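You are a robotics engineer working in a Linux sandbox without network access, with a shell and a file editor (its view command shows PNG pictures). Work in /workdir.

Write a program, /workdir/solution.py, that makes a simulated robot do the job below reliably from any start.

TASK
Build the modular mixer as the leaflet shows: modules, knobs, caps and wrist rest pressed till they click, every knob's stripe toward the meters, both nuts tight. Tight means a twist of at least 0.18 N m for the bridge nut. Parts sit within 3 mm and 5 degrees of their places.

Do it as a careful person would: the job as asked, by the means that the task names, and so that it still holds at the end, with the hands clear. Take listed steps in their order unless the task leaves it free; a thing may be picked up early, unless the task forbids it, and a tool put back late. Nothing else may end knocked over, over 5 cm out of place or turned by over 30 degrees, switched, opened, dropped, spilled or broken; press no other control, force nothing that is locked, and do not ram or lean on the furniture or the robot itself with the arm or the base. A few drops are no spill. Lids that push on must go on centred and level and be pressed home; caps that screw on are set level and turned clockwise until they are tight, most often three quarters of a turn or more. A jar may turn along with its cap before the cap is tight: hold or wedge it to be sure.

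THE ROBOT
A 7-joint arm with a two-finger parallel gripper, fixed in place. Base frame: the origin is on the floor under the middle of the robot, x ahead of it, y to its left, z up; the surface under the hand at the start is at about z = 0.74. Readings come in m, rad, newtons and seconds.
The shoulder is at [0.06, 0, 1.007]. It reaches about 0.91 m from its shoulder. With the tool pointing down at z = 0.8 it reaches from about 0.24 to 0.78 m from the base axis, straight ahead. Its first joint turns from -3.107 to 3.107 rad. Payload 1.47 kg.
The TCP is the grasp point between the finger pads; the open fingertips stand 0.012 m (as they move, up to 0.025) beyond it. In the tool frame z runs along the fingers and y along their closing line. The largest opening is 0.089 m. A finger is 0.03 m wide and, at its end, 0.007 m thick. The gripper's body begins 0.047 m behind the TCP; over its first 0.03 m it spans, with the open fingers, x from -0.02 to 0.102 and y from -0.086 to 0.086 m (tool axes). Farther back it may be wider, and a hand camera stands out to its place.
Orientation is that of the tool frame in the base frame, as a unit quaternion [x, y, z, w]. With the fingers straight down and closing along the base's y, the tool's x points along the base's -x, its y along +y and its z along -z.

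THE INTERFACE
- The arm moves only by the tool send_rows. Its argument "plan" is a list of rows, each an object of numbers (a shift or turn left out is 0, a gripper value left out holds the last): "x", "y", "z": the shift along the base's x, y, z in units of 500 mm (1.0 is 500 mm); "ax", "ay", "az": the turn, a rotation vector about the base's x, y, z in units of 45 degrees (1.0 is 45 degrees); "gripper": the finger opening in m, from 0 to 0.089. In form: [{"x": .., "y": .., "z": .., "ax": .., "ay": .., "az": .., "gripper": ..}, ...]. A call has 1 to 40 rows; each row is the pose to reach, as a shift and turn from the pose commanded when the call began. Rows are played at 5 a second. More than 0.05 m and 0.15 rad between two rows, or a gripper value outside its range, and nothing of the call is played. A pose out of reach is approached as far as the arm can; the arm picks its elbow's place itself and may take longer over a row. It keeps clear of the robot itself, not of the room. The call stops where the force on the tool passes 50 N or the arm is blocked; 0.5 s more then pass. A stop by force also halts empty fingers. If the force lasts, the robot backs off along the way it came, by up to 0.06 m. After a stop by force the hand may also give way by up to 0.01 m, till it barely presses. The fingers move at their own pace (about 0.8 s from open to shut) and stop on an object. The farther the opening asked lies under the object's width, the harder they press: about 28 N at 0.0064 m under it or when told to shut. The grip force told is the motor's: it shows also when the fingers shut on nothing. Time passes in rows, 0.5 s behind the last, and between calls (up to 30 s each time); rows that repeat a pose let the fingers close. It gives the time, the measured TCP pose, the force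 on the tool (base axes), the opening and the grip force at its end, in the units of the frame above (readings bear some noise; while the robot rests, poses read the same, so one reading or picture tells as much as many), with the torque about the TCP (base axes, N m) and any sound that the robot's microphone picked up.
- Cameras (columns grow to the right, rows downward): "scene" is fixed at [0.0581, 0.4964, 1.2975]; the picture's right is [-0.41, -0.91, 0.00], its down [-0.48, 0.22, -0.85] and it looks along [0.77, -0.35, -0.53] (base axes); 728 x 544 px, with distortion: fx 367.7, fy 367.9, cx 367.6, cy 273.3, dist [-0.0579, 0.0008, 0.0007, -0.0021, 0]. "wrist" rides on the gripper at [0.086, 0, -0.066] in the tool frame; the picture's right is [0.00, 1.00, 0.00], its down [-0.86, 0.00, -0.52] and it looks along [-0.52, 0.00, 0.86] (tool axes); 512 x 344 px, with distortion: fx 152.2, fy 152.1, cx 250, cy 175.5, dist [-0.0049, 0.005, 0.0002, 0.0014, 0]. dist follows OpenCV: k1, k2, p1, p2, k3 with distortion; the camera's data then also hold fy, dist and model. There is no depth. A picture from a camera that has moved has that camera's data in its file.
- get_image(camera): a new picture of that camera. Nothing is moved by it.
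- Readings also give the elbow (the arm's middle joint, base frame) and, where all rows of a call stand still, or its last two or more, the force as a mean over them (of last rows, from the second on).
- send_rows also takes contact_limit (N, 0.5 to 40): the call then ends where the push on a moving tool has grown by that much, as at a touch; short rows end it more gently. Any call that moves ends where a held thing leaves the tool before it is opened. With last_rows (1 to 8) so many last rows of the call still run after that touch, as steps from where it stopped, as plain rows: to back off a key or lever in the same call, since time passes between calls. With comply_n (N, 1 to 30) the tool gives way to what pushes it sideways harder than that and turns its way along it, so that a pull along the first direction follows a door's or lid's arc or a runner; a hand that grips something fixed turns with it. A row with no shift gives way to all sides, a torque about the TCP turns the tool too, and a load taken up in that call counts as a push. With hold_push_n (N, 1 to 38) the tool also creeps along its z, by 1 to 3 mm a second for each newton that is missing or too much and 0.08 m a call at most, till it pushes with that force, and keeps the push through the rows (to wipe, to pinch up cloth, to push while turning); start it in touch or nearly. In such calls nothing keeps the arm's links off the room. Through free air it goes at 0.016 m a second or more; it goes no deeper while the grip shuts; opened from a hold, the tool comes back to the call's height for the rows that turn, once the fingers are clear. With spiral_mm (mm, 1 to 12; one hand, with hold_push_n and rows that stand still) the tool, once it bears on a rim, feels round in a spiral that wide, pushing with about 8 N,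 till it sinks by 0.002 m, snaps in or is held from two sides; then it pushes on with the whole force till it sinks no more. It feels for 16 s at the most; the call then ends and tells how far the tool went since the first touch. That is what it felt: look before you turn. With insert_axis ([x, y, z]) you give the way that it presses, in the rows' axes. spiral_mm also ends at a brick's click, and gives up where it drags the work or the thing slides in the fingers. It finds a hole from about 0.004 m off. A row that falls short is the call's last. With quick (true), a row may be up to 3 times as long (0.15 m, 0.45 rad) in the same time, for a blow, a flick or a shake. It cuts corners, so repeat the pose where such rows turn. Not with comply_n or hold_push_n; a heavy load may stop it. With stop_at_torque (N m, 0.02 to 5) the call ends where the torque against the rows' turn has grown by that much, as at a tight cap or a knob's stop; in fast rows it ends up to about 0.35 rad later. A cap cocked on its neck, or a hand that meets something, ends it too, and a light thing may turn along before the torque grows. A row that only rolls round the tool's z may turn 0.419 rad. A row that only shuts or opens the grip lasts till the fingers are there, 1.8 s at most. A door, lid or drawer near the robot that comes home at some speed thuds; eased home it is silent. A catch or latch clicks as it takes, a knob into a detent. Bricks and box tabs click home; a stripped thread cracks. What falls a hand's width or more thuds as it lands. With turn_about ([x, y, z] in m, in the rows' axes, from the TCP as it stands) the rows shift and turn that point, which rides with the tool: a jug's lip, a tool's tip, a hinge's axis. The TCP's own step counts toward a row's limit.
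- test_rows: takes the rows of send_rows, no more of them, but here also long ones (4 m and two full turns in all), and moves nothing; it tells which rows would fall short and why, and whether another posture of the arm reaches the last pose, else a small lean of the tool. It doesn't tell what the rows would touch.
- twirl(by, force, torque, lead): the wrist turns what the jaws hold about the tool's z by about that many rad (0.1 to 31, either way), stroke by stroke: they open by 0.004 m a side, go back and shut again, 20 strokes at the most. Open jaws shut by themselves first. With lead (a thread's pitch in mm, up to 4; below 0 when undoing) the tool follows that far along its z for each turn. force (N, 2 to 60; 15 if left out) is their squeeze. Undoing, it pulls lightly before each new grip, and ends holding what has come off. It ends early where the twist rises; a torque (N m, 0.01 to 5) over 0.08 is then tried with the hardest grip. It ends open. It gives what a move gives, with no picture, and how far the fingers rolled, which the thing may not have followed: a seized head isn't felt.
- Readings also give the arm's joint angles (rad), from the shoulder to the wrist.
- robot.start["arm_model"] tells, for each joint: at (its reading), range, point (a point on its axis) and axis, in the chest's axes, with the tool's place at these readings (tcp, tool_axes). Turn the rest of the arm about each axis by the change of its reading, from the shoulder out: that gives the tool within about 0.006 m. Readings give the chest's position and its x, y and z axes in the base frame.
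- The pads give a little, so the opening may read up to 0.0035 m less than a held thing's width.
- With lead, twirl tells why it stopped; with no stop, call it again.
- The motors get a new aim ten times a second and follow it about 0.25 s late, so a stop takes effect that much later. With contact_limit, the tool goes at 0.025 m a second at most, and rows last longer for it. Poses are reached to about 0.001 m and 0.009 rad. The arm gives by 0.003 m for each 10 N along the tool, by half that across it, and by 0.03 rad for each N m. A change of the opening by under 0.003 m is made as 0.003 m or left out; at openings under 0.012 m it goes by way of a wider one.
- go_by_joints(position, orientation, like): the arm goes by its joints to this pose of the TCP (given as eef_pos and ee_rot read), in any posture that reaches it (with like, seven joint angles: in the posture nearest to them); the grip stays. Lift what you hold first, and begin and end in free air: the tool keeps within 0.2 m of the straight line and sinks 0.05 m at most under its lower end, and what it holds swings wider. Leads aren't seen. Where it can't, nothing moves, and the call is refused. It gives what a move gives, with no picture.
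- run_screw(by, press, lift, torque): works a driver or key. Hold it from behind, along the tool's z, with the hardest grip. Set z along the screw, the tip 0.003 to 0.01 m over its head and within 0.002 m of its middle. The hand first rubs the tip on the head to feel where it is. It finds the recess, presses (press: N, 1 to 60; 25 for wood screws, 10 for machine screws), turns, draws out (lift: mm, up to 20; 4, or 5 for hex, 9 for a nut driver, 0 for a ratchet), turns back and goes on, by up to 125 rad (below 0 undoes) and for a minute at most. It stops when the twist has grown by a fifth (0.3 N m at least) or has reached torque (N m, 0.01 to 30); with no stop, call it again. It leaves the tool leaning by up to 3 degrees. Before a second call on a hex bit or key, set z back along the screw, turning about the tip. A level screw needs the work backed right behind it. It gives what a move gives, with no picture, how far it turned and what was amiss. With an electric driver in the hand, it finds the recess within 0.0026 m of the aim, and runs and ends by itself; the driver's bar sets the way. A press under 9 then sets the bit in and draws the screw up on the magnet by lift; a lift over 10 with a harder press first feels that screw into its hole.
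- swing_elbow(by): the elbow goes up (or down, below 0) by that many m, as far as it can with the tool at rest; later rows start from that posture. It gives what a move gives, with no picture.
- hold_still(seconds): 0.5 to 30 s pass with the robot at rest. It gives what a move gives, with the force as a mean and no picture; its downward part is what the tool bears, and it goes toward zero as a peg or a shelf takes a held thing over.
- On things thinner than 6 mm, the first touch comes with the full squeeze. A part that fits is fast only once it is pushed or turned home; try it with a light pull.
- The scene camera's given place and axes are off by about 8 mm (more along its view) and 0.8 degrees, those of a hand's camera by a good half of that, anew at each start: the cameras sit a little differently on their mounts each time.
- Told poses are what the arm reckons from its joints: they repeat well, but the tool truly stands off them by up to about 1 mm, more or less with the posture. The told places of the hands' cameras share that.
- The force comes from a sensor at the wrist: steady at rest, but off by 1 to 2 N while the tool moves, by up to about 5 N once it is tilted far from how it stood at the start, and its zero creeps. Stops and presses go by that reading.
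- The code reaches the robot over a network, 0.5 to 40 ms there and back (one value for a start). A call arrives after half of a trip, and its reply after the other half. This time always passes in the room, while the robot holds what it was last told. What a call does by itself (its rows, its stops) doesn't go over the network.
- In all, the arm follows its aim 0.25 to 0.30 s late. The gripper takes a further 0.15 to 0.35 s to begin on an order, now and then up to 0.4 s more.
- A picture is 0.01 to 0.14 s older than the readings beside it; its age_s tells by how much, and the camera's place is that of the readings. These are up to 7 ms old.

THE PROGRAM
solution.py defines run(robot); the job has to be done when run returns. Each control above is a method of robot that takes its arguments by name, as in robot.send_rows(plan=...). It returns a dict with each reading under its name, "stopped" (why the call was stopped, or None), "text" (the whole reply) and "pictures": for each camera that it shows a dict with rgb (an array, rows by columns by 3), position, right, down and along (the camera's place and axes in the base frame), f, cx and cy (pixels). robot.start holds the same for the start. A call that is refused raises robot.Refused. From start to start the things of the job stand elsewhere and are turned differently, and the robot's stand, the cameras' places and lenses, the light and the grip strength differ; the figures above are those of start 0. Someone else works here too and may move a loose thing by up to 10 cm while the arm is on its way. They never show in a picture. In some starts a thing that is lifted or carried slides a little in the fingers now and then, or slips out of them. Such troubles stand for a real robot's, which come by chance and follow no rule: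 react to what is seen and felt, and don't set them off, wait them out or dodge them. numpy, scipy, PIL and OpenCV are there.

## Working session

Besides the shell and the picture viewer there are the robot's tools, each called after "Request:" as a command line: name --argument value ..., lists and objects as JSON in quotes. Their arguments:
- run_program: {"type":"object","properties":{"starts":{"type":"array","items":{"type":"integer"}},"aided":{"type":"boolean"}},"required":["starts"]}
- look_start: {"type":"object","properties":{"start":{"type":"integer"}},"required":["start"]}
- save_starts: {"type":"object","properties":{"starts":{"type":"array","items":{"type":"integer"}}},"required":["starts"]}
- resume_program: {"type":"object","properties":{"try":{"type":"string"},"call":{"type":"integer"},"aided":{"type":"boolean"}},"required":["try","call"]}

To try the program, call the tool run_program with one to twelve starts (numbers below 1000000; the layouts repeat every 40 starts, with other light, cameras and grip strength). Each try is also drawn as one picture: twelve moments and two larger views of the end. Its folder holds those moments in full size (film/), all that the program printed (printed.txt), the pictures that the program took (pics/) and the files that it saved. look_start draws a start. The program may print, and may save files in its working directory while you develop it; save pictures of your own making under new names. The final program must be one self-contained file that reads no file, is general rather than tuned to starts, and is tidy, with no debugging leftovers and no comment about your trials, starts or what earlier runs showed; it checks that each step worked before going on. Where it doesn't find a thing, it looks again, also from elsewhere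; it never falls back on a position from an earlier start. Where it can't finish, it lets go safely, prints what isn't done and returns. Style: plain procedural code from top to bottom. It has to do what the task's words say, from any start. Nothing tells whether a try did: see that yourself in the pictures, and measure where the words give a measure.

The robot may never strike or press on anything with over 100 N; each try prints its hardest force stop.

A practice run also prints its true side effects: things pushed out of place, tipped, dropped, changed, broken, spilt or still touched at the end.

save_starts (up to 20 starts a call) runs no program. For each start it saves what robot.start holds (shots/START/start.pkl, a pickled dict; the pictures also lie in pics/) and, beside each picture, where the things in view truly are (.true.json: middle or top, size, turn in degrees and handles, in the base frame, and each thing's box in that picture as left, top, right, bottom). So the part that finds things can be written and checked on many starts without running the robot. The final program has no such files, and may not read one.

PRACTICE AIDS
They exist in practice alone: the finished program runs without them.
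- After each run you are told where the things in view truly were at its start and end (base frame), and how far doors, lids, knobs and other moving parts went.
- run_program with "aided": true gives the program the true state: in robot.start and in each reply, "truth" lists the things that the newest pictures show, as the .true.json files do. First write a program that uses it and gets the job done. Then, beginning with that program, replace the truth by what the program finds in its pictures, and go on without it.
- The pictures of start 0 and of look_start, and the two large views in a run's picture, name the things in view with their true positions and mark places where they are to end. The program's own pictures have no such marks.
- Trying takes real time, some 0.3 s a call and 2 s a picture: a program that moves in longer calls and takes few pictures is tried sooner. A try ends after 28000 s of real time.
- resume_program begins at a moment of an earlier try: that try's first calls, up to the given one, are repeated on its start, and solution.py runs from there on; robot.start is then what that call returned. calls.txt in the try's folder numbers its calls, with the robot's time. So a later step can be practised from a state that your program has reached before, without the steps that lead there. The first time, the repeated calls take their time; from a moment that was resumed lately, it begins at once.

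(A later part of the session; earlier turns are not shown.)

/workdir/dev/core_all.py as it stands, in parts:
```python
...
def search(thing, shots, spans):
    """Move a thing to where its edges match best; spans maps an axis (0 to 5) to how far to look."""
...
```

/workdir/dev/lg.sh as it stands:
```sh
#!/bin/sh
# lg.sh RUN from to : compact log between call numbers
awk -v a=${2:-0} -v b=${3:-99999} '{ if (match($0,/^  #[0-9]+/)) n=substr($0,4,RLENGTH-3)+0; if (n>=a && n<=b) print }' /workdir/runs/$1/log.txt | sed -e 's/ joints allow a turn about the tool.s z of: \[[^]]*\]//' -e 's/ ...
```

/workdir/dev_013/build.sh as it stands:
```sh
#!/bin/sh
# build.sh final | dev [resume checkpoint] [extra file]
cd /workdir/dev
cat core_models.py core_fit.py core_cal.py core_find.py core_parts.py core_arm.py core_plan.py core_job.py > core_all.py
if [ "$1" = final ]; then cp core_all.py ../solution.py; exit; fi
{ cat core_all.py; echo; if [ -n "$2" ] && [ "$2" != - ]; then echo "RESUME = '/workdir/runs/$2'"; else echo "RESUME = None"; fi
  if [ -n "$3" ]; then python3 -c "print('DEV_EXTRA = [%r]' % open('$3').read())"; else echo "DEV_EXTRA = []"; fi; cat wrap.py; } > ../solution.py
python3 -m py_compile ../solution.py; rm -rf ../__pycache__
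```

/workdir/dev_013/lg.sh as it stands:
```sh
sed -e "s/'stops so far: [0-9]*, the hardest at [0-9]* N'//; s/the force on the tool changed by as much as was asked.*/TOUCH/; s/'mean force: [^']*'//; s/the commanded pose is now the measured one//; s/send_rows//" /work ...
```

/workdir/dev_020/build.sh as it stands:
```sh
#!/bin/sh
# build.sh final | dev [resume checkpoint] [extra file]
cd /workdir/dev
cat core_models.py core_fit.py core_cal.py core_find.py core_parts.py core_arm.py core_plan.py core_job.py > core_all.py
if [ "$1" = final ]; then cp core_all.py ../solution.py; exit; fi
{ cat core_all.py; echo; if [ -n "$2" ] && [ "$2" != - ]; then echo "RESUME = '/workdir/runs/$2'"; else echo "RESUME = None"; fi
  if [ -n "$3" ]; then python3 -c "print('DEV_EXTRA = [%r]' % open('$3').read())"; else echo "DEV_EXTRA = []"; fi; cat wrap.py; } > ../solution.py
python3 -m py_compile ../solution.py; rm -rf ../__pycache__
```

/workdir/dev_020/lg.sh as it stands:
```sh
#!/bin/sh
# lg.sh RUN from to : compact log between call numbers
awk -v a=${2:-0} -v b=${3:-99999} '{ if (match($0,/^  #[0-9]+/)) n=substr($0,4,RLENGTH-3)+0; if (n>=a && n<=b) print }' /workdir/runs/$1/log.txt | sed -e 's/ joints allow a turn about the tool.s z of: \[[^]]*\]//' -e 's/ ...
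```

```bash
cd /workdir; for k in 202 203 211; do echo == $k; sh dev/lg.sh 024_start$k 30 150 150 | grep -v "^#\|^above\|^lined\|^FEED\|^PRESS\|^frame\|^grip\|^ADVANCE\|^RECOVER" | sed -n '/INJECT/,$p' | head -22; done
```

```text
== 202
INJECT drop module1.master (-3.7 8.3 55.5|-15.4 0.2 -0.0)
LOSE module1.master (641.3 50.5 795.8|-99.8 0.2 -0.0) call 44 by ['advance', 'mount', 'line_up', 'still_held']
FOUND 228s mount (0.3 2.8 6.2|0.0 -0.1 0.1) missing []
module1.master (792.3 276.6 739.8|-94.7 -0.0 -0.0) ERR[0.3 0.6 0.2|0.3] tilt 0 guit
LOSE module2.None (753.7 231.4 739.8|-99.1 -0.0 0.0) call 66 by ['inspect', 'confirm', 'notice']
confirm @66 module1.master True 0.23 (792.2 276.3 739.8|-94.6 -0.0 -0.0) moved 0.3 ERR[0.2 0.3 0.2|0.4] tilt 0 guit
inspect module1.guitar (792.2 276.3 739.8|-94.6 -0.0 -0.0) ERR[0.2 0.3 0.2|0.4] tilt 0 guit
FOUND 32s mount (0.3 2.8 6.2|0.0 -0.1 0.1) missing []
module2.None (619.5 118.2 746.7|-83.6 6.2 1.1) 
confirm @76 module2.None True 0.56 (624.7 116.4 746.7|-84.7 6.2 1.1) moved 5.5 
inspect module2.master (624.7 116.4 746.7|-84.7 6.2 1.1) 
confirm @80 module2.master True 0.55 (624.7 116.3 746.7|-84.7 6.2 1.1) moved 0.1 
inspect module2.master (624.7 116.3 746.7|-84.7 6.2 1.1) 
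PLAN module2.master cost 0.05 w8 tilt 6 spin 1.5 land (568.0 224.0 739.8|-84.7 -0.0 -0.0) side [ 0.  0. -1.] 0.8s
confirm @82 module2.master True 0.59 (623.7 117.7 746.7|-83.8 6.2 1.1) moved 1.7 
LOSE module2.master (624.1 117.6 746.7|-83.9 6.1 1.3) call 86 by ['build', 'advance', 'pick', 'still_held']
FOUND 42s mount (0.3 2.8 6.2|0.0 -0.1 0.1) missing []
module2.master (962.2 125.8 759.9|-97.0 87.5 0.0) 
LOSE module2.master (965.1 132.0 759.9|-96.1 87.5 -0.0) call 96 by ['recover', 'inspect', 'confirm']
confirm @96 module2.master False 0.30 None  
FOUND 50s mount (0.3 2.8 6.2|0.0 -0.1 0.1) missing []
module2.master (637.4 11.5 795.0|95.2 -65.5 0.2) 
== 203
INJECT drop module4.line (-2.1 -148.7 56.4|-1.8 -0.4 -0.2)
LOSE module4.line (474.3 88.4 796.9|-168.6 -0.4 -0.2) call 111 by ['advance', 'mount', 'line_up', 'still_held']
FOUND 29s mount (1.6 4.5 -1.8|0.1 0.5 -0.1) missing []
module4.line (844.0 102.6 759.9|-95.6 87.5 -0.0) 
LOSE module4.line (849.2 109.2 759.9|-93.5 87.5 -0.0) call 121 by ['recover', 'inspect', 'confirm']
confirm @121 module4.line False 0.26 None  
FOUND 37s mount (1.6 4.5 -1.8|0.1 0.5 -0.1) missing []
module4.line (481.9 57.8 789.1|-169.3 0.1 27.3) ERR[3.5 -23.4 13.3|-0.3] tilt 27 line
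confirm @131 module4.line True 0.60 (482.1 57.7 789.1|-169.4 0.1 27.3) moved 0.3 ERR[3.7 -23.5 13.3|-0.4] tilt 27 line
inspect module4.line (482.1 57.7 789.1|-169.4 0.1 27.3) ERR[3.7 -23.5 13.3|-0.4] tilt 27 line
confirm @137 module4.line True 0.55 (482.1 57.2 789.1|-169.2 0.1 27.3) moved 0.5 ERR[3.6 -24.0 13.3|-0.2] tilt 27 line
inspect module4.line (482.1 57.2 789.1|-169.2 0.1 27.3) ERR[3.6 -24.0 13.3|-0.2] tilt 27 line
PLAN module4.line cost 0.44 w24 tilt 27 spin 1.4 land (472.0 128.0 739.8|110.8 0.0 0.0) side [ 0.  0. -1.] 0.7s
confirm @139 module4.line True 0.64 (481.9 60.1 789.1|-169.3 0.1 27.3) moved 2.9 ERR[3.5 -21.1 13.3|-0.3] tilt 27 line
LOSE module4.line (482.4 60.2 789.1|-169.1 0.1 27.4) call 143 by ['build', 'advance', 'pick', 'still_held']
== 211
INJECT drop module1.guitar (-36.4 9.8 55.9|0.5 -0.1 -0.1)
LOSE module1.guitar (493.3 158.1 795.8|-87.9 -0.1 -0.1) call 43 by ['advance', 'mount', 'line_up', 'still_held']
FOUND 46s mount (1.8 1.1 -0.0|0.1 0.2 -0.1) missing []
module1.guitar (495.4 63.1 773.7|-88.3 13.8 -0.0) 
LOSE module1.guitar (501.7 63.2 785.0|-87.5 15.1 4.5) call 55 by ['recover', 'inspect', 'confirm']
confirm @55 module1.guitar False 0.41 None  
FOUND 51s mount (1.8 1.1 -0.0|0.1 0.2 -0.1) missing []
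module1.guitar (479.9 64.6 772.9|96.1 -16.8 -3.8) 
LOSE module1.guitar (479.5 69.6 772.9|93.7 -16.8 -3.8) call 65 by ['recover', 'inspect', 'confirm']
confirm @65 module1.guitar False 0.40 None  
FOUND 53s mount (1.8 1.1 -0.0|0.1 0.2 -0.1) missing []
module1.guitar (498.0 85.4 802.2|88.4 -78.4 2.7) 
LOSE module1.guitar (495.0 81.2 802.2|89.2 -78.4 2.7) call 75 by ['recover', 'inspect', 'confirm']
confirm @75 module1.guitar False 0.36 None  
FOUND 51s mount (1.8 1.1 -0.0|0.1 0.2 -0.1) missing []
module1.guitar (488.0 49.3 759.1|-89.1 2.5 -0.3) 
LOSE module1.guitar (484.7 58.7 747.7|-88.9 5.7 0.5) call 85 by ['recover', 'inspect', 'confirm']
confirm @85 module1.guitar False 0.50 None  
FOUND 98s mount (1.8 1.1 -0.0|0.1 0.2 -0.1) missing []
module1.guitar (645.4 713.3 739.8|90.0 -0.0 0.0) 
LOSE module1.guitar (643.7 710.3 739.8|90.0 -0.0 0.0) call 97 by ['recover', 'inspect', 'confirm']
confirm @97 module1.guitar False 0.37 None  
```

```bash
cd /workdir; export OMP_NUM_THREADS=1; python3 dev/sn.py 1.25 024_start202 50r 024_start203 116r 024_start211 49r 024_start207 72r; for k in 206 207; do echo == $k; sh dev/lg.sh 024_start$k 30 240 150 | grep -v "^#\|^above\|^lined\|^FEED\|^PRESS\|^frame\|^grip\|^ADVANCE\|^RECOVER" | sed -n '/INJECT/,$p' | head -16; done
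```

```text
== 206
INJECT drop module2.guitar (-77.4 -9.9 76.4|-2.8 0.1 0.2)
LOSE module2.guitar (468.0 77.8 816.5|-92.9 0.1 0.2) call 97 by ['advance', 'mount', 'line_up', 'still_held']
FOUND 43s mount (-2.0 4.4 -0.3|-0.3 -0.2 -0.3) missing []
module2.guitar (467.6 -23.6 805.8|89.2 -55.8 0.6) 
LOSE module2.guitar (470.4 -17.4 805.8|88.9 -55.8 0.6) call 109 by ['recover', 'inspect', 'confirm']
confirm @109 module2.guitar False 0.37 None  
FOUND 211s mount (-2.0 4.4 -0.3|-0.3 -0.2 -0.3) missing ['module2.guitar']
FOUND 78s mount (-2.0 4.4 -0.3|-0.3 -0.2 -0.3) missing []
module2.guitar (478.5 23.1 749.8|-90.2 -0.1 0.5) 
confirm @161 module2.guitar True 0.63 (476.1 22.6 749.8|-89.9 -0.1 0.5) moved 2.5 
inspect module2.line (476.1 22.6 749.8|-89.9 -0.1 0.5) 
confirm @165 module2.line True 0.53 (479.5 22.4 749.8|-89.9 -0.1 0.5) moved 3.5 
inspect module2.line (479.5 22.4 749.8|-89.9 -0.1 0.5) 
PLAN module2.line cost 0.05 w8 tilt 1 spin 1.5 land (472.0 176.0 739.8|-89.9 -0.0 0.0) side [ 0.  0. -1.] 0.6s
confirm @167 module2.line True 0.48 (478.2 22.8 749.8|-89.8 -0.1 0.5) moved 1.4 
LOSE module2.line (478.7 22.8 749.8|-89.7 -0.2 0.6) call 171 by ['build', 'advance', 'pick', 'still_held']
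== 207
INJECT drop module2.master (2.7 6.0 75.9|22.8 0.0 -0.2)
LOSE module2.master (553.4 -47.1 815.8|-78.2 0.0 -0.2) call 66 by ['advance', 'mount', 'line_up', 'still_held']
FOUND 42s mount (1.4 3.3 -6.2|-0.0 -0.2 -0.0) missing []
module2.master (557.8 18.4 751.2|-101.0 -2.6 -0.5) 
confirm @78 module2.master True 0.68 (557.8 20.5 751.2|-100.9 -2.6 -0.5) moved 2.1 
inspect module2.master (557.8 20.5 751.2|-100.9 -2.6 -0.5) 
confirm @82 module2.master True 0.66 (557.5 20.3 751.2|-101.0 -2.6 -0.5) moved 0.3 
inspect module2.master (557.5 20.3 751.2|-101.0 -2.6 -0.5) 
PLAN module2.master cost 0.03 w8 tilt 3 spin 1.3 land (568.0 200.0 739.8|-101.0 0.0 0.0) side [ 0.  0. -1.] 0.6s
LOSE module2.master (561.6 22.6 751.2|-101.3 -2.6 -0.5) call 84 by ['advance', 'pick', 'confirm']
confirm @84 module2.master False 0.64 None  
FOUND 38s mount (1.4 3.3 -6.2|-0.0 -0.2 -0.0) missing []
module2.master (557.8 20.8 751.5|-101.2 -1.5 -0.2) 
confirm @94 module2.master True 0.70 (557.6 21.2 751.5|-101.0 -1.5 -0.2) moved 0.4 
inspect module2.master (557.6 21.2 751.5|-101.0 -1.5 -0.2) 
confirm @98 module2.master True 0.68 (557.9 21.2 751.5|-101.0 -1.5 -0.2) moved 0.3 
```

View /workdir/v/t.png

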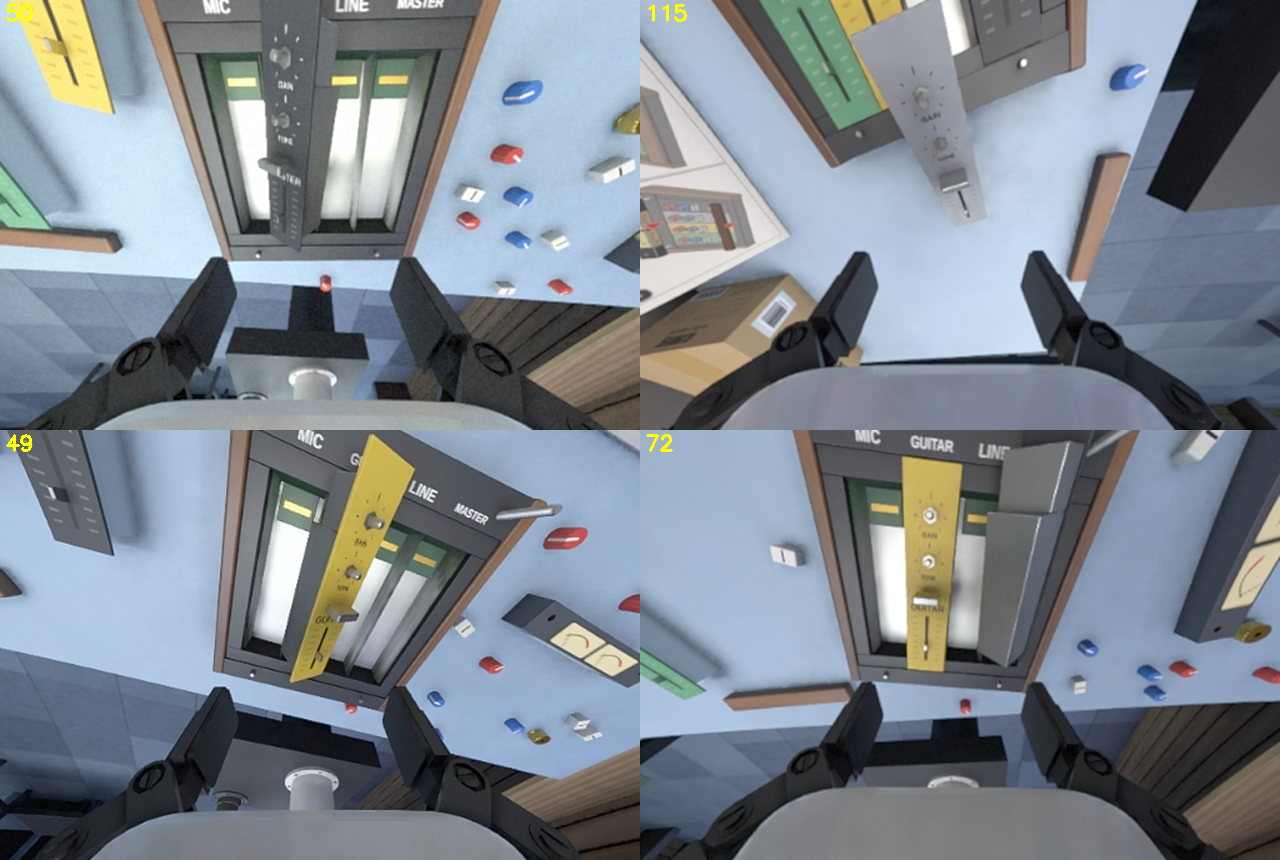

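```bash
cd /workdir; cat > dev/slips.py <<'E'
import re,glob,sys
runs=sorted(f for p in sys.argv[1:] for f in glob.glob('/workdir/runs/%s_*/log.txt'%p))
print(len(runs),'runs')
for f in runs:
    L=open(f).read().split('\n'); fr=None
    for i,l in enumerate(L):
        m=re.match(r'\s+frame0.None \((\S+) (\S+)',l)
        if m: fr=(float(m[1]),float(m[2]))
        if l.startswith('LOSE') and 'still_held' in l and 'pick' not in l and 'INJECT' not in ''.join(L[i-3:i]):
            name=l.split()[1].split('.')[0]
            nxt=next((x for x in L[i+1:] if x.startswith('    '+name+'.')),'')
            m=re.search(r'\((\S+) (\S+) (\S+)\|(\S+) (\S+) (\S+)\)',nxt)
            d='' if not m else 'rel %4.0f %4.0f z%3.0f pitch %s roll %s'%(float(m[1])-fr[0],float(m[2])-fr[1],float(m[3])-740,m[5],m[6])
            print(f.split('/')[3],name,re.search(r'call (\d+)',l)[1],'put' if 'put_down' in l else 'mnt',d)
E
python3 dev/slips.py 014 015 018 019 020 024
```

```text
72 runs
014_start1 knob6 250 mnt 
014_start1 nut20 589 mnt 
014_start35 knob10 1065 mnt 
014_start35 rest18 3183 mnt 
014_start35 rest18 3533 put 
014_start63 knob6 1179 mnt 
014_start9 module2 74 put 
014_start94 bridge17 489 put 
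014_start94 rest18 933 mnt 
015_start1 module3 81 mnt 
015_start11 module4 122 mnt 
015_start11 module3 166 mnt 
015_start17 module4 55 mnt 
018_start145 cap14 360 mnt 
018_start146 module2 41 mnt 
018_start146 module1 60 put 
018_start148 module4 107 put 
018_start149 bridge17 387 mnt 
018_start149 nut19 477 mnt 
018_start150 module1 43 mnt 
018_start150 bridge17 447 mnt 
018_start35 rest18 438 mnt 
019_start140 nut20 486 mnt 
019_start140 nut19 509 mnt 
019_start146 nut20 445 mnt 
019_start146 nut20 465 mnt 
019_start174 module3 128 mnt 
019_start174 cap16 337 mnt 
020_start191 module1 51 mnt 
020_start191 nut19 541 mnt 
020_start196 module3 128 put 
020_start196 bridge17 443 mnt 
024_start202 module3 207 mnt 
024_start205 bridge17 532 mnt 
024_start209 bridge17 551 put 
024_start211 module2 175 mnt 
```

```bash
cd /workdir; sed -i "s/x.startswith('    '+name+'.')/x.strip().startswith(name+'.')/" dev/slips.py; python3 dev/slips.py 015 018 019 020 024; grep -A3 "^FOUND" runs/020_start191/log.txt | cut -c1-120 | tail -8
```

```text
60 runs
015_start1 module3 81 mnt rel   25  239 z -0 pitch 0.0 roll 0.0
015_start11 module4 122 mnt rel    2  222 z 20 pitch -87.5 roll 0.0
015_start11 module3 166 mnt rel  -51  421 z -0 pitch 0.0 roll 0.0
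015_start17 module4 55 mnt rel   25  322 z -0 pitch 0.0 roll -0.0
018_start145 cap14 360 mnt rel  -94 -271 z  0 pitch -0.0 roll -0.0
018_start146 module2 41 mnt rel -225 -131 z -0 pitch 0.0 roll -0.0
018_start146 module1 60 put rel    0  138 z 20 pitch 87.5 roll -0.0
018_start148 module4 107 put rel  -78  438 z 20 pitch -87.5 roll -0.0
018_start149 bridge17 387 mnt rel   45 -194 z  0 pitch -0.0 roll -0.0
018_start149 nut19 477 mnt rel  -39 -303 z  0 pitch 0.0 roll -0.0
018_start150 module1 43 mnt rel   18  181 z -0 pitch 0.0 roll 0.0
018_start150 bridge17 447 mnt rel   97 -286 z  0 pitch 0.0 roll 0.0
018_start35 rest18 438 mnt rel -296   47 z  0 pitch -0.0 roll 0.0
019_start140 nut20 486 mnt rel -162   42 z  0 pitch 0.0 roll -0.0
019_start140 nut19 509 mnt rel  -53 -332 z  0 pitch 0.0 roll 0.0
019_start146 nut20 445 mnt rel  -14 -520 z  0 pitch -0.0 roll -0.0
019_start146 nut20 465 mnt rel   -7 -496 z  0 pitch 0.0 roll 0.0
019_start174 module3 128 mnt rel  -10  454 z -0 pitch 0.0 roll -0.0
019_start174 cap16 337 mnt rel  176   46 z  0 pitch 0.0 roll -0.0
020_start191 module1 51 mnt rel   78  237 z -0 pitch 0.0 roll 0.0
020_start191 nut19 541 mnt rel  -16 -333 z  0 pitch -0.0 roll -0.0
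020_start196 module3 128 put rel   65  399 z 20 pitch -87.5 roll -0.0
020_start196 bridge17 443 mnt rel   52 -295 z  0 pitch 0.0 roll 0.0
024_start202 module3 207 mnt rel  -12  328 z -0 pitch -0.0 roll 0.0
024_start205 bridge17 532 mnt rel  -14 -266 z  0 pitch 0.0 roll -0.0
024_start209 bridge17 551 put rel  -65  -76 z 63 pitch -0.0 roll -90.0
024_start211 module2 175 mnt rel   12  -39 z 65 pitch -68.3 roll 174.8
     frame0.None (577.0 49.6 740.0|-90.2 -0.0 0.0) ERR[-1.0 -0.4 -0.5|-0.2] tilt 0 mixe
     module1.master (655.3 286.8 739.8|-87.1 0.0 0.0) ERR[0.3 -0.2 0.2|-0.1] tilt 0 mast
  #60 9 t171 p[672.2 243.9 868.7] F[0.1 -0.3 -0.1] Tz0.01 w88.8 g0 j7 -1.41 j3 0.4 joints allow a turn about the tool's 
--
FOUND 2s mount (-1.9 -1.9 5.4|-0.1 0.5 -0.1) missing []
     frame0.None (576.4 49.3 740.0|-90.0 -0.0 0.0) ERR[-1.6 -0.7 -0.5|0.0] tilt 0 mixe
     nut19.gold (560.6 -283.0 740.0|-0.0 -0.0 -0.0) 
  #550 10 t1345 p[535.8 -320.7 817.7] F[-0.2 0.1 0.5] Tz0.01 w88.4 g0 j7 -1.58 j3 0.0 joints allow a turn about the tool
```

```bash
cd /workdir; F='^#\|^above\|^lined\|^FEED\|^PRESS\|^frame\|^grip\|^ADVANCE\|^RECOVER'; echo == 204; sh dev/lg.sh 024_start204 455 670 140 | grep -v "$F" | grep -v "^confirm.*True" | sed -n '/INJECT/,$p' | head -42; echo == 205; sh dev/lg.sh 024_start205 515 700 140 | grep -v "$F" | head -20
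```

```text
== 204
INJECT drop bridge17.None (-6.3 98.5 97.4|7.7 0.1 0.1)
LOSE bridge17.None (640.6 121.4 837.2|-79.8 0.1 0.1) call 465 by ['advance', 'mount', 'line_up', 'still_held']
FOUND 113s mount (3.8 3.1 3.9|0.1 0.4 -0.1) missing ['bridge17.None']
FOUND 45s mount (3.8 3.1 3.9|0.1 0.4 -0.1) missing ['bridge17.None']
FOUND 109s mount (3.8 3.1 3.9|0.1 0.4 -0.1) missing ['bridge17.None']
FOUND 41s mount (3.8 3.1 3.9|0.1 0.4 -0.1) missing []
bridge17.None (640.3 123.6 812.2|-86.7 2.0 73.6) ERR[-0.1 -0.4 -0.6|1.3] tilt 65 mete
inspect bridge17.None (641.5 121.6 811.3|-87.7 1.2 71.8) ERR[1.2 -2.1 -1.0|0.3] tilt 65 mete
inspect bridge17.None (641.4 122.1 811.3|-87.8 1.2 71.8) ERR[1.2 -1.6 -1.0|0.2] tilt 65 mete
PLAN bridge17.None cost 0.39 w30 tilt 8 spin 1.4 land (547.2 281.4 757.8|-167.6 0.0 90.0) side [ 0. -1.  0.] 1.1s
inspect bridge17.None (542.8 311.2 757.8|12.1 -0.0 90.0) ERR[1.0 -0.5 -0.2|-179.9] tilt 90 mete
PLAN bridge17.None cost 1.44 w30 tilt 0 spin -0.3 land (518.1 328.6 750.5|12.1 0.0 36.0) side [ 0.  0. -1.] 1.4s
inspect bridge17.None (519.0 333.3 770.0|-167.8 0.0 -180.0) ERR[1.0 -0.7 -0.0|0.2] tilt 180 mete
PLAN bridge17.None cost 0.62 w36 tilt 38 spin -0.7 land (486.9 318.0 843.7|-7.8 -90.0 0.0) side [-1.  0.  0.] 1.0s
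LOSE bridge17.None (473.0 314.2 770.0|-113.4 -0.0 -180.0) call 611 by ['advance', 'inspect', 'confirm']
confirm @611 bridge17.None False 0.10 None  
FOUND 68s mount (3.8 3.1 3.9|0.1 0.4 -0.1) missing []
bridge17.None (455.9 146.2 817.6|-87.9 1.1 79.2) 
inspect bridge17.None (454.5 152.1 817.6|-87.9 1.1 79.2) 
inspect bridge17.None (454.0 154.0 816.4|-87.7 -0.4 80.3) 
PLAN bridge17.None cost 0.06 w30 tilt 15 spin 1.3 land (391.0 32.6 757.8|-87.7 0.0 90.0) side [ 0. -1.  0.] 0.8s
LOSE bridge17.None (457.9 156.2 816.4|-87.5 -0.4 80.3) call 635 by ['advance', 'pick', 'confirm']
confirm @635 bridge17.None False 0.52 None  
FOUND 2s mount (3.8 3.1 3.9|0.1 0.4 -0.1) missing []
bridge17.None (468.9 364.8 757.8|103.1 0.0 90.0) ERR[0.6 -0.8 -0.2|0.1] tilt 90 mete
inspect bridge17.None (497.8 371.9 757.8|-76.8 0.0 90.0) ERR[0.2 -0.5 -0.2|-179.8] tilt 90 mete
inspect bridge17.None (498.0 371.6 757.8|-76.8 0.0 90.0) ERR[0.4 -0.8 -0.2|-179.8] tilt 90 mete
PLAN bridge17.None cost 1.25 w30 tilt 0 spin 1.1 land (503.9 364.0 750.5|-116.8 0.0 36.0) side [ 0.  0. -1.] 1.6s
== 205
confirm @524 bridge17.None True 0.82 (451.9 -296.3 740.0|-87.2 0.0 0.0) moved 0.0 ERR[-0.1 0.7 -0.0|-0.2] tilt 0 mete
inspect bridge17.None (451.9 -296.3 740.0|-87.2 0.0 0.0) ERR[-0.1 0.7 -0.0|-0.2] tilt 0 mete
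PLAN bridge17.None cost 0.02 w36 tilt 0 spin -0.9 seat (0.0 103.0 45.0|0.0 0.0 0.0) 0.3s
confirm @526 bridge17.None True 0.94 (451.9 -296.4 740.0|-87.2 -0.0 0.0) moved 0.1 ERR[-0.1 0.6 -0.0|-0.2] tilt 0 mete
LOSE bridge17.None (500.9 -229.3 856.1|-87.6 0.1 -0.1) call 532 by ['advance', 'mount', 'line_up', 'still_held']
FOUND 3s mount (-2.1 -2.6 0.4|0.1 -0.0 -0.2) missing []
bridge17.None (462.5 -265.5 740.0|-88.8 0.0 -0.0) ERR[-0.5 0.5 -0.0|0.2] tilt 0 mete
confirm @542 bridge17.None True 0.85 (462.7 -266.1 740.0|-88.7 -0.0 -0.0) moved 0.0 ERR[-0.3 -0.1 -0.0|0.3] tilt 0 mete
inspect bridge17.None (462.7 -266.1 740.0|-88.7 -0.0 -0.0) ERR[-0.3 -0.1 -0.0|0.3] tilt 0 mete
confirm @544 bridge17.None True 0.84 (462.6 -266.0 740.0|-88.7 -0.0 -0.0) moved 0.0 ERR[-0.4 0.0 -0.0|0.3] tilt 0 mete
inspect bridge17.None (462.6 -266.0 740.0|-88.7 -0.0 -0.0) ERR[-0.4 0.0 -0.0|0.3] tilt 0 mete
PLAN bridge17.None cost 0.02 w36 tilt 0 spin -1.0 seat (0.0 103.0 45.0|0.0 0.0 0.0) 0.3s
confirm @546 bridge17.None True 0.93 (462.5 -265.9 740.0|-88.8 0.0 -0.0) moved 0.2 ERR[-0.5 0.1 -0.0|0.2] tilt 0 mete
INJECT drop bridge17.None (53.6 82.4 97.3|46.7 -0.0 -0.1)
LOSE bridge17.None (559.3 -53.5 837.2|-43.3 -0.0 -0.1) call 553 by ['advance', 'mount', 'line_up', 'still_held']
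FOUND 40s mount (-2.1 -2.6 0.4|0.1 -0.0 -0.2) missing []
bridge17.None (809.5 381.4 757.8|-96.9 0.0 90.0) 
LOSE bridge17.None (788.5 385.9 757.8|87.1 0.0 90.0) call 569 by ['recover', 'inspect', 'confirm']
confirm @569 bridge17.None False 0.09 None  
FOUND 90s mount (-2.1 -2.6 0.4|0.1 -0.0 -0.2) missing ['bridge17.None']
```

```bash
cd /workdir; F='^#\|^above\|^lined\|^FEED\|^PRESS\|^frame\|^grip\|^ADVANCE\|^RECOVER'; echo == 208; sh dev/lg.sh 024_start208 355 670 140 | grep -v "$F" | grep -v "^confirm.*True" | sed -n '/INJECT/,$p' | head -40; echo == 201; sh dev/lg.sh 024_start201 640 810 140 | grep -v "^above\|^frame\|^ADV\|^RECOV" | sed -n '/INJECT/,$p' | grep -v "^#[0-9]* [0-9]* t" | head -50
```

```text
== 208
INJECT drop cap13.white (89.4 -63.5 67.4|-6.1 -0.2 -0.3)
LOSE cap13.white (522.9 -28.6 807.4|-94.4 -0.2 -0.3) call 367 by ['advance', 'mount', 'line_up', 'still_held']
FOUND 10s mount (2.0 0.9 0.8|0.1 -0.0 0.1) missing []
cap13.white (523.4 -45.2 792.7|91.2 90.0 0.0) ERR[0.2 1.8 0.7|-63.1] tilt 71 fade
inspect cap13.white (522.5 -30.9 789.7|-95.6 77.3 -7.3) ERR[-0.2 0.3 -0.5|172.4] tilt 71 fade
inspect cap13.white (522.7 -30.9 789.8|-85.8 78.9 3.0) ERR[-0.1 0.2 -0.6|-177.8] tilt 71 fade
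PLAN cap13.white cost 0.19 w24 tilt 11 spin -1.6 land (519.8 -104.0 748.0|-88.8 90.0 0.0) side [1. 0. 0.] 1.8s
inspect cap16.white (473.4 -320.7 740.0|-28.0 0.0 -0.0) ERR[-0.6 0.3 -0.0|-180.0] tilt 0 fade
PLAN cap16.white cost 0.04 w16 tilt 0 spin -1.4 seat (-66.0 -60.0 45.0|180.0 0.0 0.0) 0.3s
inspect cap14.white (427.1 -370.4 740.0|-101.7 -0.0 0.0) ERR[0.1 -0.4 -0.0|-179.7] tilt 0 fade
PLAN cap14.white cost 0.01 w16 tilt 0 spin 0.6 seat (66.0 -60.0 45.0|0.0 0.0 0.0) 0.3s
inspect cap16.white (518.8 223.5 740.0|-84.7 -0.0 0.0) ERR[-0.2 0.5 -0.0|3.3] tilt 0 fade
PLAN cap16.white cost 0.00 w16 tilt 0 spin -0.4 seat (-66.0 -60.0 45.0|0.0 0.0 0.0) 0.3s
inspect cap15.white (728.2 -307.7 740.0|-44.8 -0.0 0.0) 
PLAN cap15.white cost 0.16 w24 tilt 12 spin -0.4 land (568.0 -256.0 740.0|-44.8 -0.0 0.0) side [ 0.  0. -1.] 0.8s
inspect cap15.white (568.5 -255.6 740.0|-44.4 -0.0 -0.0) 
PLAN cap15.white cost 0.03 w16 tilt 0 spin 1.3 seat (22.0 -60.0 45.0|0.0 0.0 0.0) 0.3s
inspect cap15.white (423.2 -89.2 740.0|-88.4 0.0 0.0) 
PLAN cap15.white cost 0.00 w16 tilt 0 spin 0.3 seat (22.0 -60.0 45.0|0.0 0.0 0.0) 0.3s
inspect cap13.white (521.2 -120.8 748.0|90.0 90.0 0.0) ERR[0.2 0.2 -0.0|-21.9] tilt 90 fade
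PLAN cap13.white cost 1.00 w24 tilt 30 spin -1.6 land (520.0 -115.8 743.8|90.0 28.0 0.0) side [ 0.  0. -1.] 0.7s
inspect cap13.white (519.4 -116.7 756.0|88.6 -0.0 -180.0) ERR[-0.6 0.3 -0.0|179.6] tilt 180 fade
PLAN cap13.white cost 0.84 w16 tilt 20 spin 0.2 land (513.3 -114.2 758.1|108.6 0.0 118.0) side [ 0. -1.  0.] 0.6s
LOSE cap13.white (514.2 -123.2 748.0|109.3 90.0 0.0) call 552 by ['advance', 'inspect', 'confirm']
confirm @552 cap13.white False 0.40 None  
FOUND 8s mount (2.0 0.9 0.8|0.1 -0.0 0.1) missing []
cap13.white (658.5 21.0 796.7|51.4 -0.0 -90.0) 
LOSE cap13.white (648.8 34.7 799.0|-178.6 0.1 -101.1) call 562 by ['recover', 'inspect', 'confirm']
confirm @562 cap13.white False 0.27 None  
FOUND 6s mount (2.0 0.9 0.8|0.1 -0.0 0.1) missing []
cap13.white (507.7 -105.9 752.0|-160.8 -0.0 -90.0) ERR[-0.7 1.6 -0.0|-88.8] tilt 90 fade
inspect cap13.white (518.6 -112.0 752.0|109.1 -0.0 -90.0) ERR[0.1 0.3 -0.0|-178.9] tilt 90 fade
inspect cap13.white (518.3 -111.9 752.0|110.7 -0.0 -90.0) ERR[-0.2 0.3 -0.0|-177.3] tilt 90 fade
PLAN cap13.white cost 0.68 w16 tilt 30 spin 0.9 land (520.7 -115.7 745.6|10.7 0.0 -28.0) side [ 0.  0. -1.] 0.7s
inspect cap13.white (520.8 -113.5 756.0|-171.8 -0.0 -180.0) ERR[-0.2 0.5 -0.0|-2.8] tilt 180 fade
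PLAN cap13.white cost 0.86 w16 tilt 20 spin -1.0 land (513.3 -114.2 758.1|-71.8 0.0 -118.0) side [0. 1. 0.] 0.6s
LOSE cap13.white (513.6 -123.4 748.0|107.5 90.0 0.0) call 606 by ['advance', 'inspect', 'confirm']
confirm @606 cap13.white False 0.37 None  
FOUND 6s mount (2.0 0.9 0.8|0.1 -0.0 0.1) missing []
cap13.white (507.2 -106.0 752.0|-161.2 -0.0 -90.0) ERR[-1.3 1.4 -0.0|-89.2] tilt 90 fade
== 201
```

```bash
cd /workdir; sh dev/lg.sh 024_start201 560 735 140 | grep -v "^frame\|^ADV\|^RECOV" | grep -v "^#[0-9]* [0-9]* t" | grep -A200 "rest18" | head -64; export OMP_NUM_THREADS=1; python3 dev/crop.py 2>&1 | head -3; sed -n 1,30p dev/crop.py
```

```text
confirm @588 rest18.None True 0.80 (334.8 304.6 740.0|-80.9 0.0 -0.0) moved 0.0 
inspect rest18.None (334.8 304.6 740.0|-80.9 0.0 -0.0) 
PLAN rest18.None cost 0.02 w30 tilt 0 spin 0.9 seat (0.0 -107.0 45.0|0.0 0.0 0.0) 0.3s
confirm @590 rest18.None True 0.88 (335.1 304.0 740.0|-81.0 -0.0 -0.0) moved 0.7 
#593 6{cl6} t1452 p[335.1 302.9 768.4] F[0.8 0.6 0.5] Tz0.03 w41.6 g0
INJECT drop rest18.None (-77.9 -103.9 72.7|15.1 0.1 0.3)
LOSE rest18.None (373.5 128.3 812.7|-75.0 0.1 0.3) call 597 by ['advance', 'mount', 'line_up', 'still_held']
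lined False 
FOUND 4s mount (4.4 -3.6 1.5|0.1 0.1 -0.3) missing []
rest18.None (317.2 133.5 756.5|-106.1 0.0 180.0) 
confirm @609 rest18.None True 0.74 (317.3 133.1 756.5|-106.1 0.0 -180.0) moved 0.0 
inspect rest18.None (317.3 133.1 756.5|-106.1 0.0 -180.0) 
confirm @613 rest18.None True 0.79 (317.4 133.2 756.5|-106.1 0.0 -180.0) moved 0.0 
inspect rest18.None (317.4 133.2 756.5|-106.1 0.0 -180.0) 
PLAN rest18.None cost 1.43 w30 tilt 20 spin 1.1 land (355.6 253.0 827.6|-126.1 -48.0 -180.0) side [-1.  0.  0.] 0.8s
confirm @615 rest18.None True 0.90 (317.3 133.4 756.5|-106.1 0.0 -180.0) moved 0.2 
#618 7{cl6} t1512 p[314.7 124.0 772.5] F[1.7 0.1 0.5] Tz0.08 w41.9 g0
#621 12{cl3} t1521 p[359.2 256.5 845.2] F[0.0 1.7 -0.4] Tz0.10 w30.1 g28 stopped in row 11: TOUCH
LOSE rest18.None (351.3 244.8 740.0|-115.5 0.0 -0.0) call 627 by ['advance', 'inspect', 'confirm']
confirm @627 rest18.None False 0.22 None  
FOUND 3s mount (4.4 -3.6 1.5|0.1 0.1 -0.3) missing []
rest18.None (342.3 234.7 756.5|-126.2 0.0 -180.0) 
confirm @637 rest18.None True 0.83 (342.1 234.4 756.5|53.8 -0.0 180.0) moved 0.0 
inspect rest18.None (342.1 234.4 756.5|53.8 -0.0 180.0) 
confirm @641 rest18.None True 0.87 (342.2 234.6 756.5|-126.2 0.0 -180.0) moved 0.0 
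inspect rest18.None (342.2 234.6 756.5|-126.2 0.0 -180.0) 
PLAN rest18.None cost 0.87 w30 tilt 0 spin 0.2 land (348.4 267.1 827.6|-126.2 48.0 180.0) side [1. 0. 0.] 0.8s
confirm @643 rest18.None True 0.75 (341.7 234.1 756.5|-126.2 0.0 -180.0) moved 0.6 
#646 6{cl6} t1574 p[342.5 233.5 767.7] F[0.8 1.0 0.2] Tz0.01 w41.9 g0
#649 12{cl3} t1582 p[344.4 259.6 834.4] F[2.5 0.5 0.9] Tz0.16 w30.1 g28 stopped in row 11: TOUCH
#653 go_by_joints t1589 p[359.8 270.7 1000.1] F[1.4 0.6 0.3] Tz0.02 w88.3 g0
LOSE rest18.None (357.9 273.1 740.0|-108.6 0.0 0.0) call 657 by ['advance', 'inspect', 'confirm']
confirm @657 rest18.None False 0.20 None  
FOUND 4s mount (4.4 -3.6 1.5|0.1 0.1 -0.3) missing []
rest18.None (362.9 284.6 756.5|-126.4 -0.0 -180.0) 
confirm @667 rest18.None True 0.82 (362.9 284.1 756.5|53.6 -0.0 180.0) moved 0.0 
inspect rest18.None (362.9 284.1 756.5|53.6 -0.0 180.0) 
confirm @671 rest18.None True 0.83 (362.8 284.2 756.5|53.6 -0.0 180.0) moved 0.0 
inspect rest18.None (362.8 284.2 756.5|53.6 -0.0 180.0) 
PLAN rest18.None cost 0.87 w30 tilt 0 spin 0.2 land (355.6 276.9 827.6|53.6 48.0 180.0) side [1. 0. 0.] 0.8s
confirm @673 rest18.None True 0.78 (362.5 284.0 756.5|53.6 -0.0 180.0) moved 0.3 
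#676 6{cl6} t1640 p[362.6 284.1 768.6] F[0.9 1.1 0.3] Tz0.02 w41.6 g0
#679 12{cl3} t1648 p[360.9 283.4 835.4] F[-0.3 2.6 0.2] Tz0.24 w30.1 g29 stopped in row 11: TOUCH
confirm @685 rest18.None True 0.78 (350.1 269.8 740.0|-126.8 0.0 -0.0) moved 0.4 
inspect rest18.None (350.1 269.8 740.0|-126.8 0.0 -0.0) 
PLAN rest18.None cost 0.00 w30 tilt 0 spin 0.2 seat (0.0 -107.0 45.0|0.0 0.0 0.0) 0.3s
confirm @687 rest18.None True 0.68 (350.3 269.8 740.0|-126.7 -0.0 -0.0) moved 0.2 
#691 6{cl6} t1672 p[350.5 268.7 768.5] F[1.0 1.4 0.8] Tz0.02 w41.9 g0
grip @694 rest18.None 0.69 change (-2.9 0.2 0.4|0.1 0.5 -0.0) 
lined True (0.4 0.2 12.2|0.4 0.4 0.3)
#699 9{cl3} t1684 p[370.4 53.1 822.2] F[1.2 1.4 0.6] Tz0.02 w30.1 g28 stopped in row 5: TOUCH
above 7.6
#700 6{hp8} t1686 p[370.8 53.1 821.8] F[-1.2 0.4 7.9] Tz-0.14 w30.1 g28
above 7.2
#701 6{hp8, 'spiral_mm': np.int64(3)} t1702 p[371.2 56.7 818.8] F[-0.6 0.3 7.5] Tz-0.02 w30.1 g28 the tool went since the first touch: [0.00
above 4.2
#702 6{hp8} t1704 p[371.4 56.5 818.6] F[-0.3 0.3 7.9] Tz-0.17 w30.1 g28
above 4.0
#703 6{hp8, 'spiral_mm': np.int64(4)} t1721 p[370.2 56.3 815.9] F[3.3 -0.3 8.2] Tz-0.03 w30.1 g28 the tool went since the first touch: [-0.0
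above 1.3
FEED rest18.None True
#708 9{cl3} t1729 p[370.6 49.7 824.2] F[1.2 1.2 0.3] Tz0.02 w0.0 g22
#709 6{hp26} t1730 p[370.6 49.7 809.9] F[-9.9 -1.7 27.8] Tz0.05 w0.0 g22
#710 6{hp33} t1732 p[370.6 49.7 809.9] F[-12.3 -1.9 33.3] Tz0.06 w0.0 g22
Traceback (most recent call last):
  File "/workdir/dev/crop.py", line 3, in <module>
    sc,half=float(sys.argv[1]),int(sys.argv[2]); ims=[]
exec(open('/workdir/dev/sn.py').read())
# crop.py scale half RUN n[:thing index] ...
sc,half=float(sys.argv[1]),int(sys.argv[2]); ims=[]
for a in sys.argv[3:]:
    if '_' in a: S=snaps(a); continue
    raw=a.endswith('r'); a=a.rstrip('r'); n=min(S,key=lambda k:abs(k-int(a.split(':')[0]))); s=restore(S[n])
    t=things[int(a.split(':')[1])] if ':' in a else held()
    u=project(s,apply(place_in(t,s),MODELS[t['kind']]['middle'])); im=overlay(s,[] if raw else [t],sc)
    im=cv2.getRectSubPix(im,(int(2*half*sc),)*2,tuple(map(float,(u+.5)*sc))); cv2.putText(im,str(n),(5,20),0,0.7,(0,255,255),2); ims.append(im)
tile(ims,max(1,1290//ims[0].shape[1]))
```

```bash
cd /workdir; export OMP_NUM_THREADS=1; sh dev/lg.sh 024_start201 692 809 150 | grep -v "^frame\|^ADV\|^RECOV" | awk 'NR<=12 || !/^#[0-9]* [0-9]* t/' | cut -c1-130| awk 'NR<13 || NR>24' | head -50; python3 dev/sn.py 1.25 024_start201 694 694r 728r 730r
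```

```text
#692 3 t1674 p[350.6 268.7 768.7] F[1.0 1.4 1.9] Tz0.00 w30.1 g28
#693 17 t1678 p[370.7 49.8 833.9] F[1.2 1.0 -0.1] Tz0.02 w30.1 g27
grip @694 rest18.None 0.69 change (-2.9 0.2 0.4|0.1 0.5 -0.0) 
#695 2 t1680 p[370.0 53.4 826.6] F[1.2 1.1 -0.4] Tz0.02 w30.1 g28
#696 2 t1680 p[370.8 52.7 826.4] F[1.1 1.2 -0.2] Tz0.02 w30.1 g28
#697 2 t1681 p[369.9 53.4 826.4] F[1.1 1.0 -0.3] Tz0.02 w30.1 g28
#698 2 t1682 p[370.3 52.4 826.8] F[1.1 1.0 -0.2] Tz0.02 w30.1 g28
lined True (0.4 0.2 12.2|0.4 0.4 0.3)
#699 9{cl3} t1684 p[370.4 53.1 822.2] F[1.2 1.4 0.6] Tz0.02 w30.1 g28 stopped in row 5: TOUCH
above 7.6
#700 6{hp8} t1686 p[370.8 53.1 821.8] F[-1.2 0.4 7.9] Tz-0.14 w30.1 g28
above 7.2
#715 4{cl3} t1738 p[370.1 -5.4 824.4] F[1.4 1.0 0.5] Tz0.02 w0.0 g22
#716 6{hp26} t1740 p[370.4 -5.1 817.8] F[0.8 1.0 1.6] Tz0.01 w0.0 g22 stopped in row 3: the force on the tool passed its limit at 
#717 6{hp33} t1741 p[370.8 -4.8 817.6] F[-13.7 2.9 33.3] Tz-0.20 w0.0 g22
#718 6{hp38} t1743 p[370.9 -4.8 817.5] F[-15.1 3.0 36.4] Tz-0.22 w0.0 g22
tamp rest18.None -9.0
#722 4{cl3} t1748 p[370.2 105.1 824.3] F[1.2 1.2 0.5] Tz0.02 w0.0 g22
#723 6{hp26} t1749 p[370.9 105.3 817.9] F[-8.4 -3.1 23.5] Tz0.15 w0.0 g22
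#724 6{hp33} t1751 p[370.9 105.2 817.8] F[-11.8 -5.0 31.8] Tz0.19 w0.0 g22
#725 6{hp38} t1753 p[371.0 105.2 817.7] F[-14.7 -6.9 39.2] Tz0.24 w0.0 g22
tamp rest18.None -8.8
PRESS rest18.None False 
confirm @730 rest18.None True 0.78 (371.1 51.6 774.9|-89.7 -1.4 0.4) moved 1.8 
inspect rest18.None (371.1 51.6 774.9|-89.7 -1.4 0.4) 
PLAN rest18.None cost 0.93 w30 tilt 1 spin 1.4 land (400.0 224.0 740.0|-169.7 -0.0 0.0) side [ 0.  0. -1.] 0.6s
confirm @732 rest18.None True 0.52 (371.2 51.4 774.9|-89.8 -1.4 0.4) moved 0.2 
#735 7{cl6} t1774 p[371.2 51.9 811.8] F[1.3 1.2 0.7] Tz0.02 w41.9 g0
LOSE rest18.None (371.3 51.4 774.9|-89.6 -1.4 0.6) call 736 by ['build', 'advance', 'pick', 'still_held']
FOUND 24s mount (4.4 -3.6 1.5|0.1 0.1 -0.3) missing []
rest18.None (297.7 31.7 755.0|91.5 -0.0 90.0) 
confirm @748 rest18.None True 0.59 (313.7 31.7 755.0|91.5 -0.0 -90.0) moved 0.1 
inspect rest18.None (313.7 31.7 755.0|91.5 -0.0 -90.0) 
confirm @752 rest18.None True 0.72 (313.7 31.3 755.0|-88.5 0.0 90.0) moved 0.0 
inspect rest18.None (313.7 31.3 755.0|-88.5 0.0 90.0) 
PLAN rest18.None cost 1.51 w16 tilt 0 spin 1.5 land (401.1 -141.4 750.0|-168.5 0.0 42.0) side [ 0.  0. -1.] 1.6s
confirm @754 rest18.None True 0.65 (314.4 31.8 755.0|-88.8 0.0 90.0) moved 0.8 
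#757 6{cl6} t1845 p[306.7 30.9 784.6] F[1.3 1.1 0.7] Tz0.02 w28.2 g0
#760 12{cl3} t1856 p[405.2 -157.2 776.7] F[2.2 1.0 1.3] Tz0.28 w17.9 g28 stopped in row 12: TOUCH
#764 go_by_joints t1865 p[413.7 -177.3 1000.5] F[1.4 1.3 0.4] Tz-0.06 w88.3 g0
confirm @768 rest18.None True 0.81 (402.6 -144.2 740.0|11.4 -0.0 0.0) moved 0.0 
inspect rest18.None (402.6 -144.2 740.0|11.4 -0.0 0.0) 
PLAN rest18.None cost 0.01 w30 tilt 0 spin 0.6 seat (0.0 -107.0 45.0|180.0 0.0 0.0) 0.3s
confirm @770 rest18.None True 0.87 (402.7 -144.3 740.0|11.4 -0.0 0.0) moved 0.2 
#773 6{cl6} t1886 p[402.9 -145.3 768.7] F[1.5 1.3 0.4] Tz0.02 w41.6 g0
grip @776 rest18.None 0.78 change (0.1 0.2 0.0|-0.3 -0.5 0.1) 
lined True (0.2 0.3 11.5|0.3 -0.0 0.2)
#781 9{cl3} t1898 p[370.0 49.0 822.8] F[1.5 1.2 0.3] Tz0.02 w30.1 g28 stopped in row 4: TOUCH
above 9.0
#782 6{hp8} t1899 p[371.3 49.6 822.2] F[0.2 0.1 6.8] Tz-0.11 w30.1 g28
```

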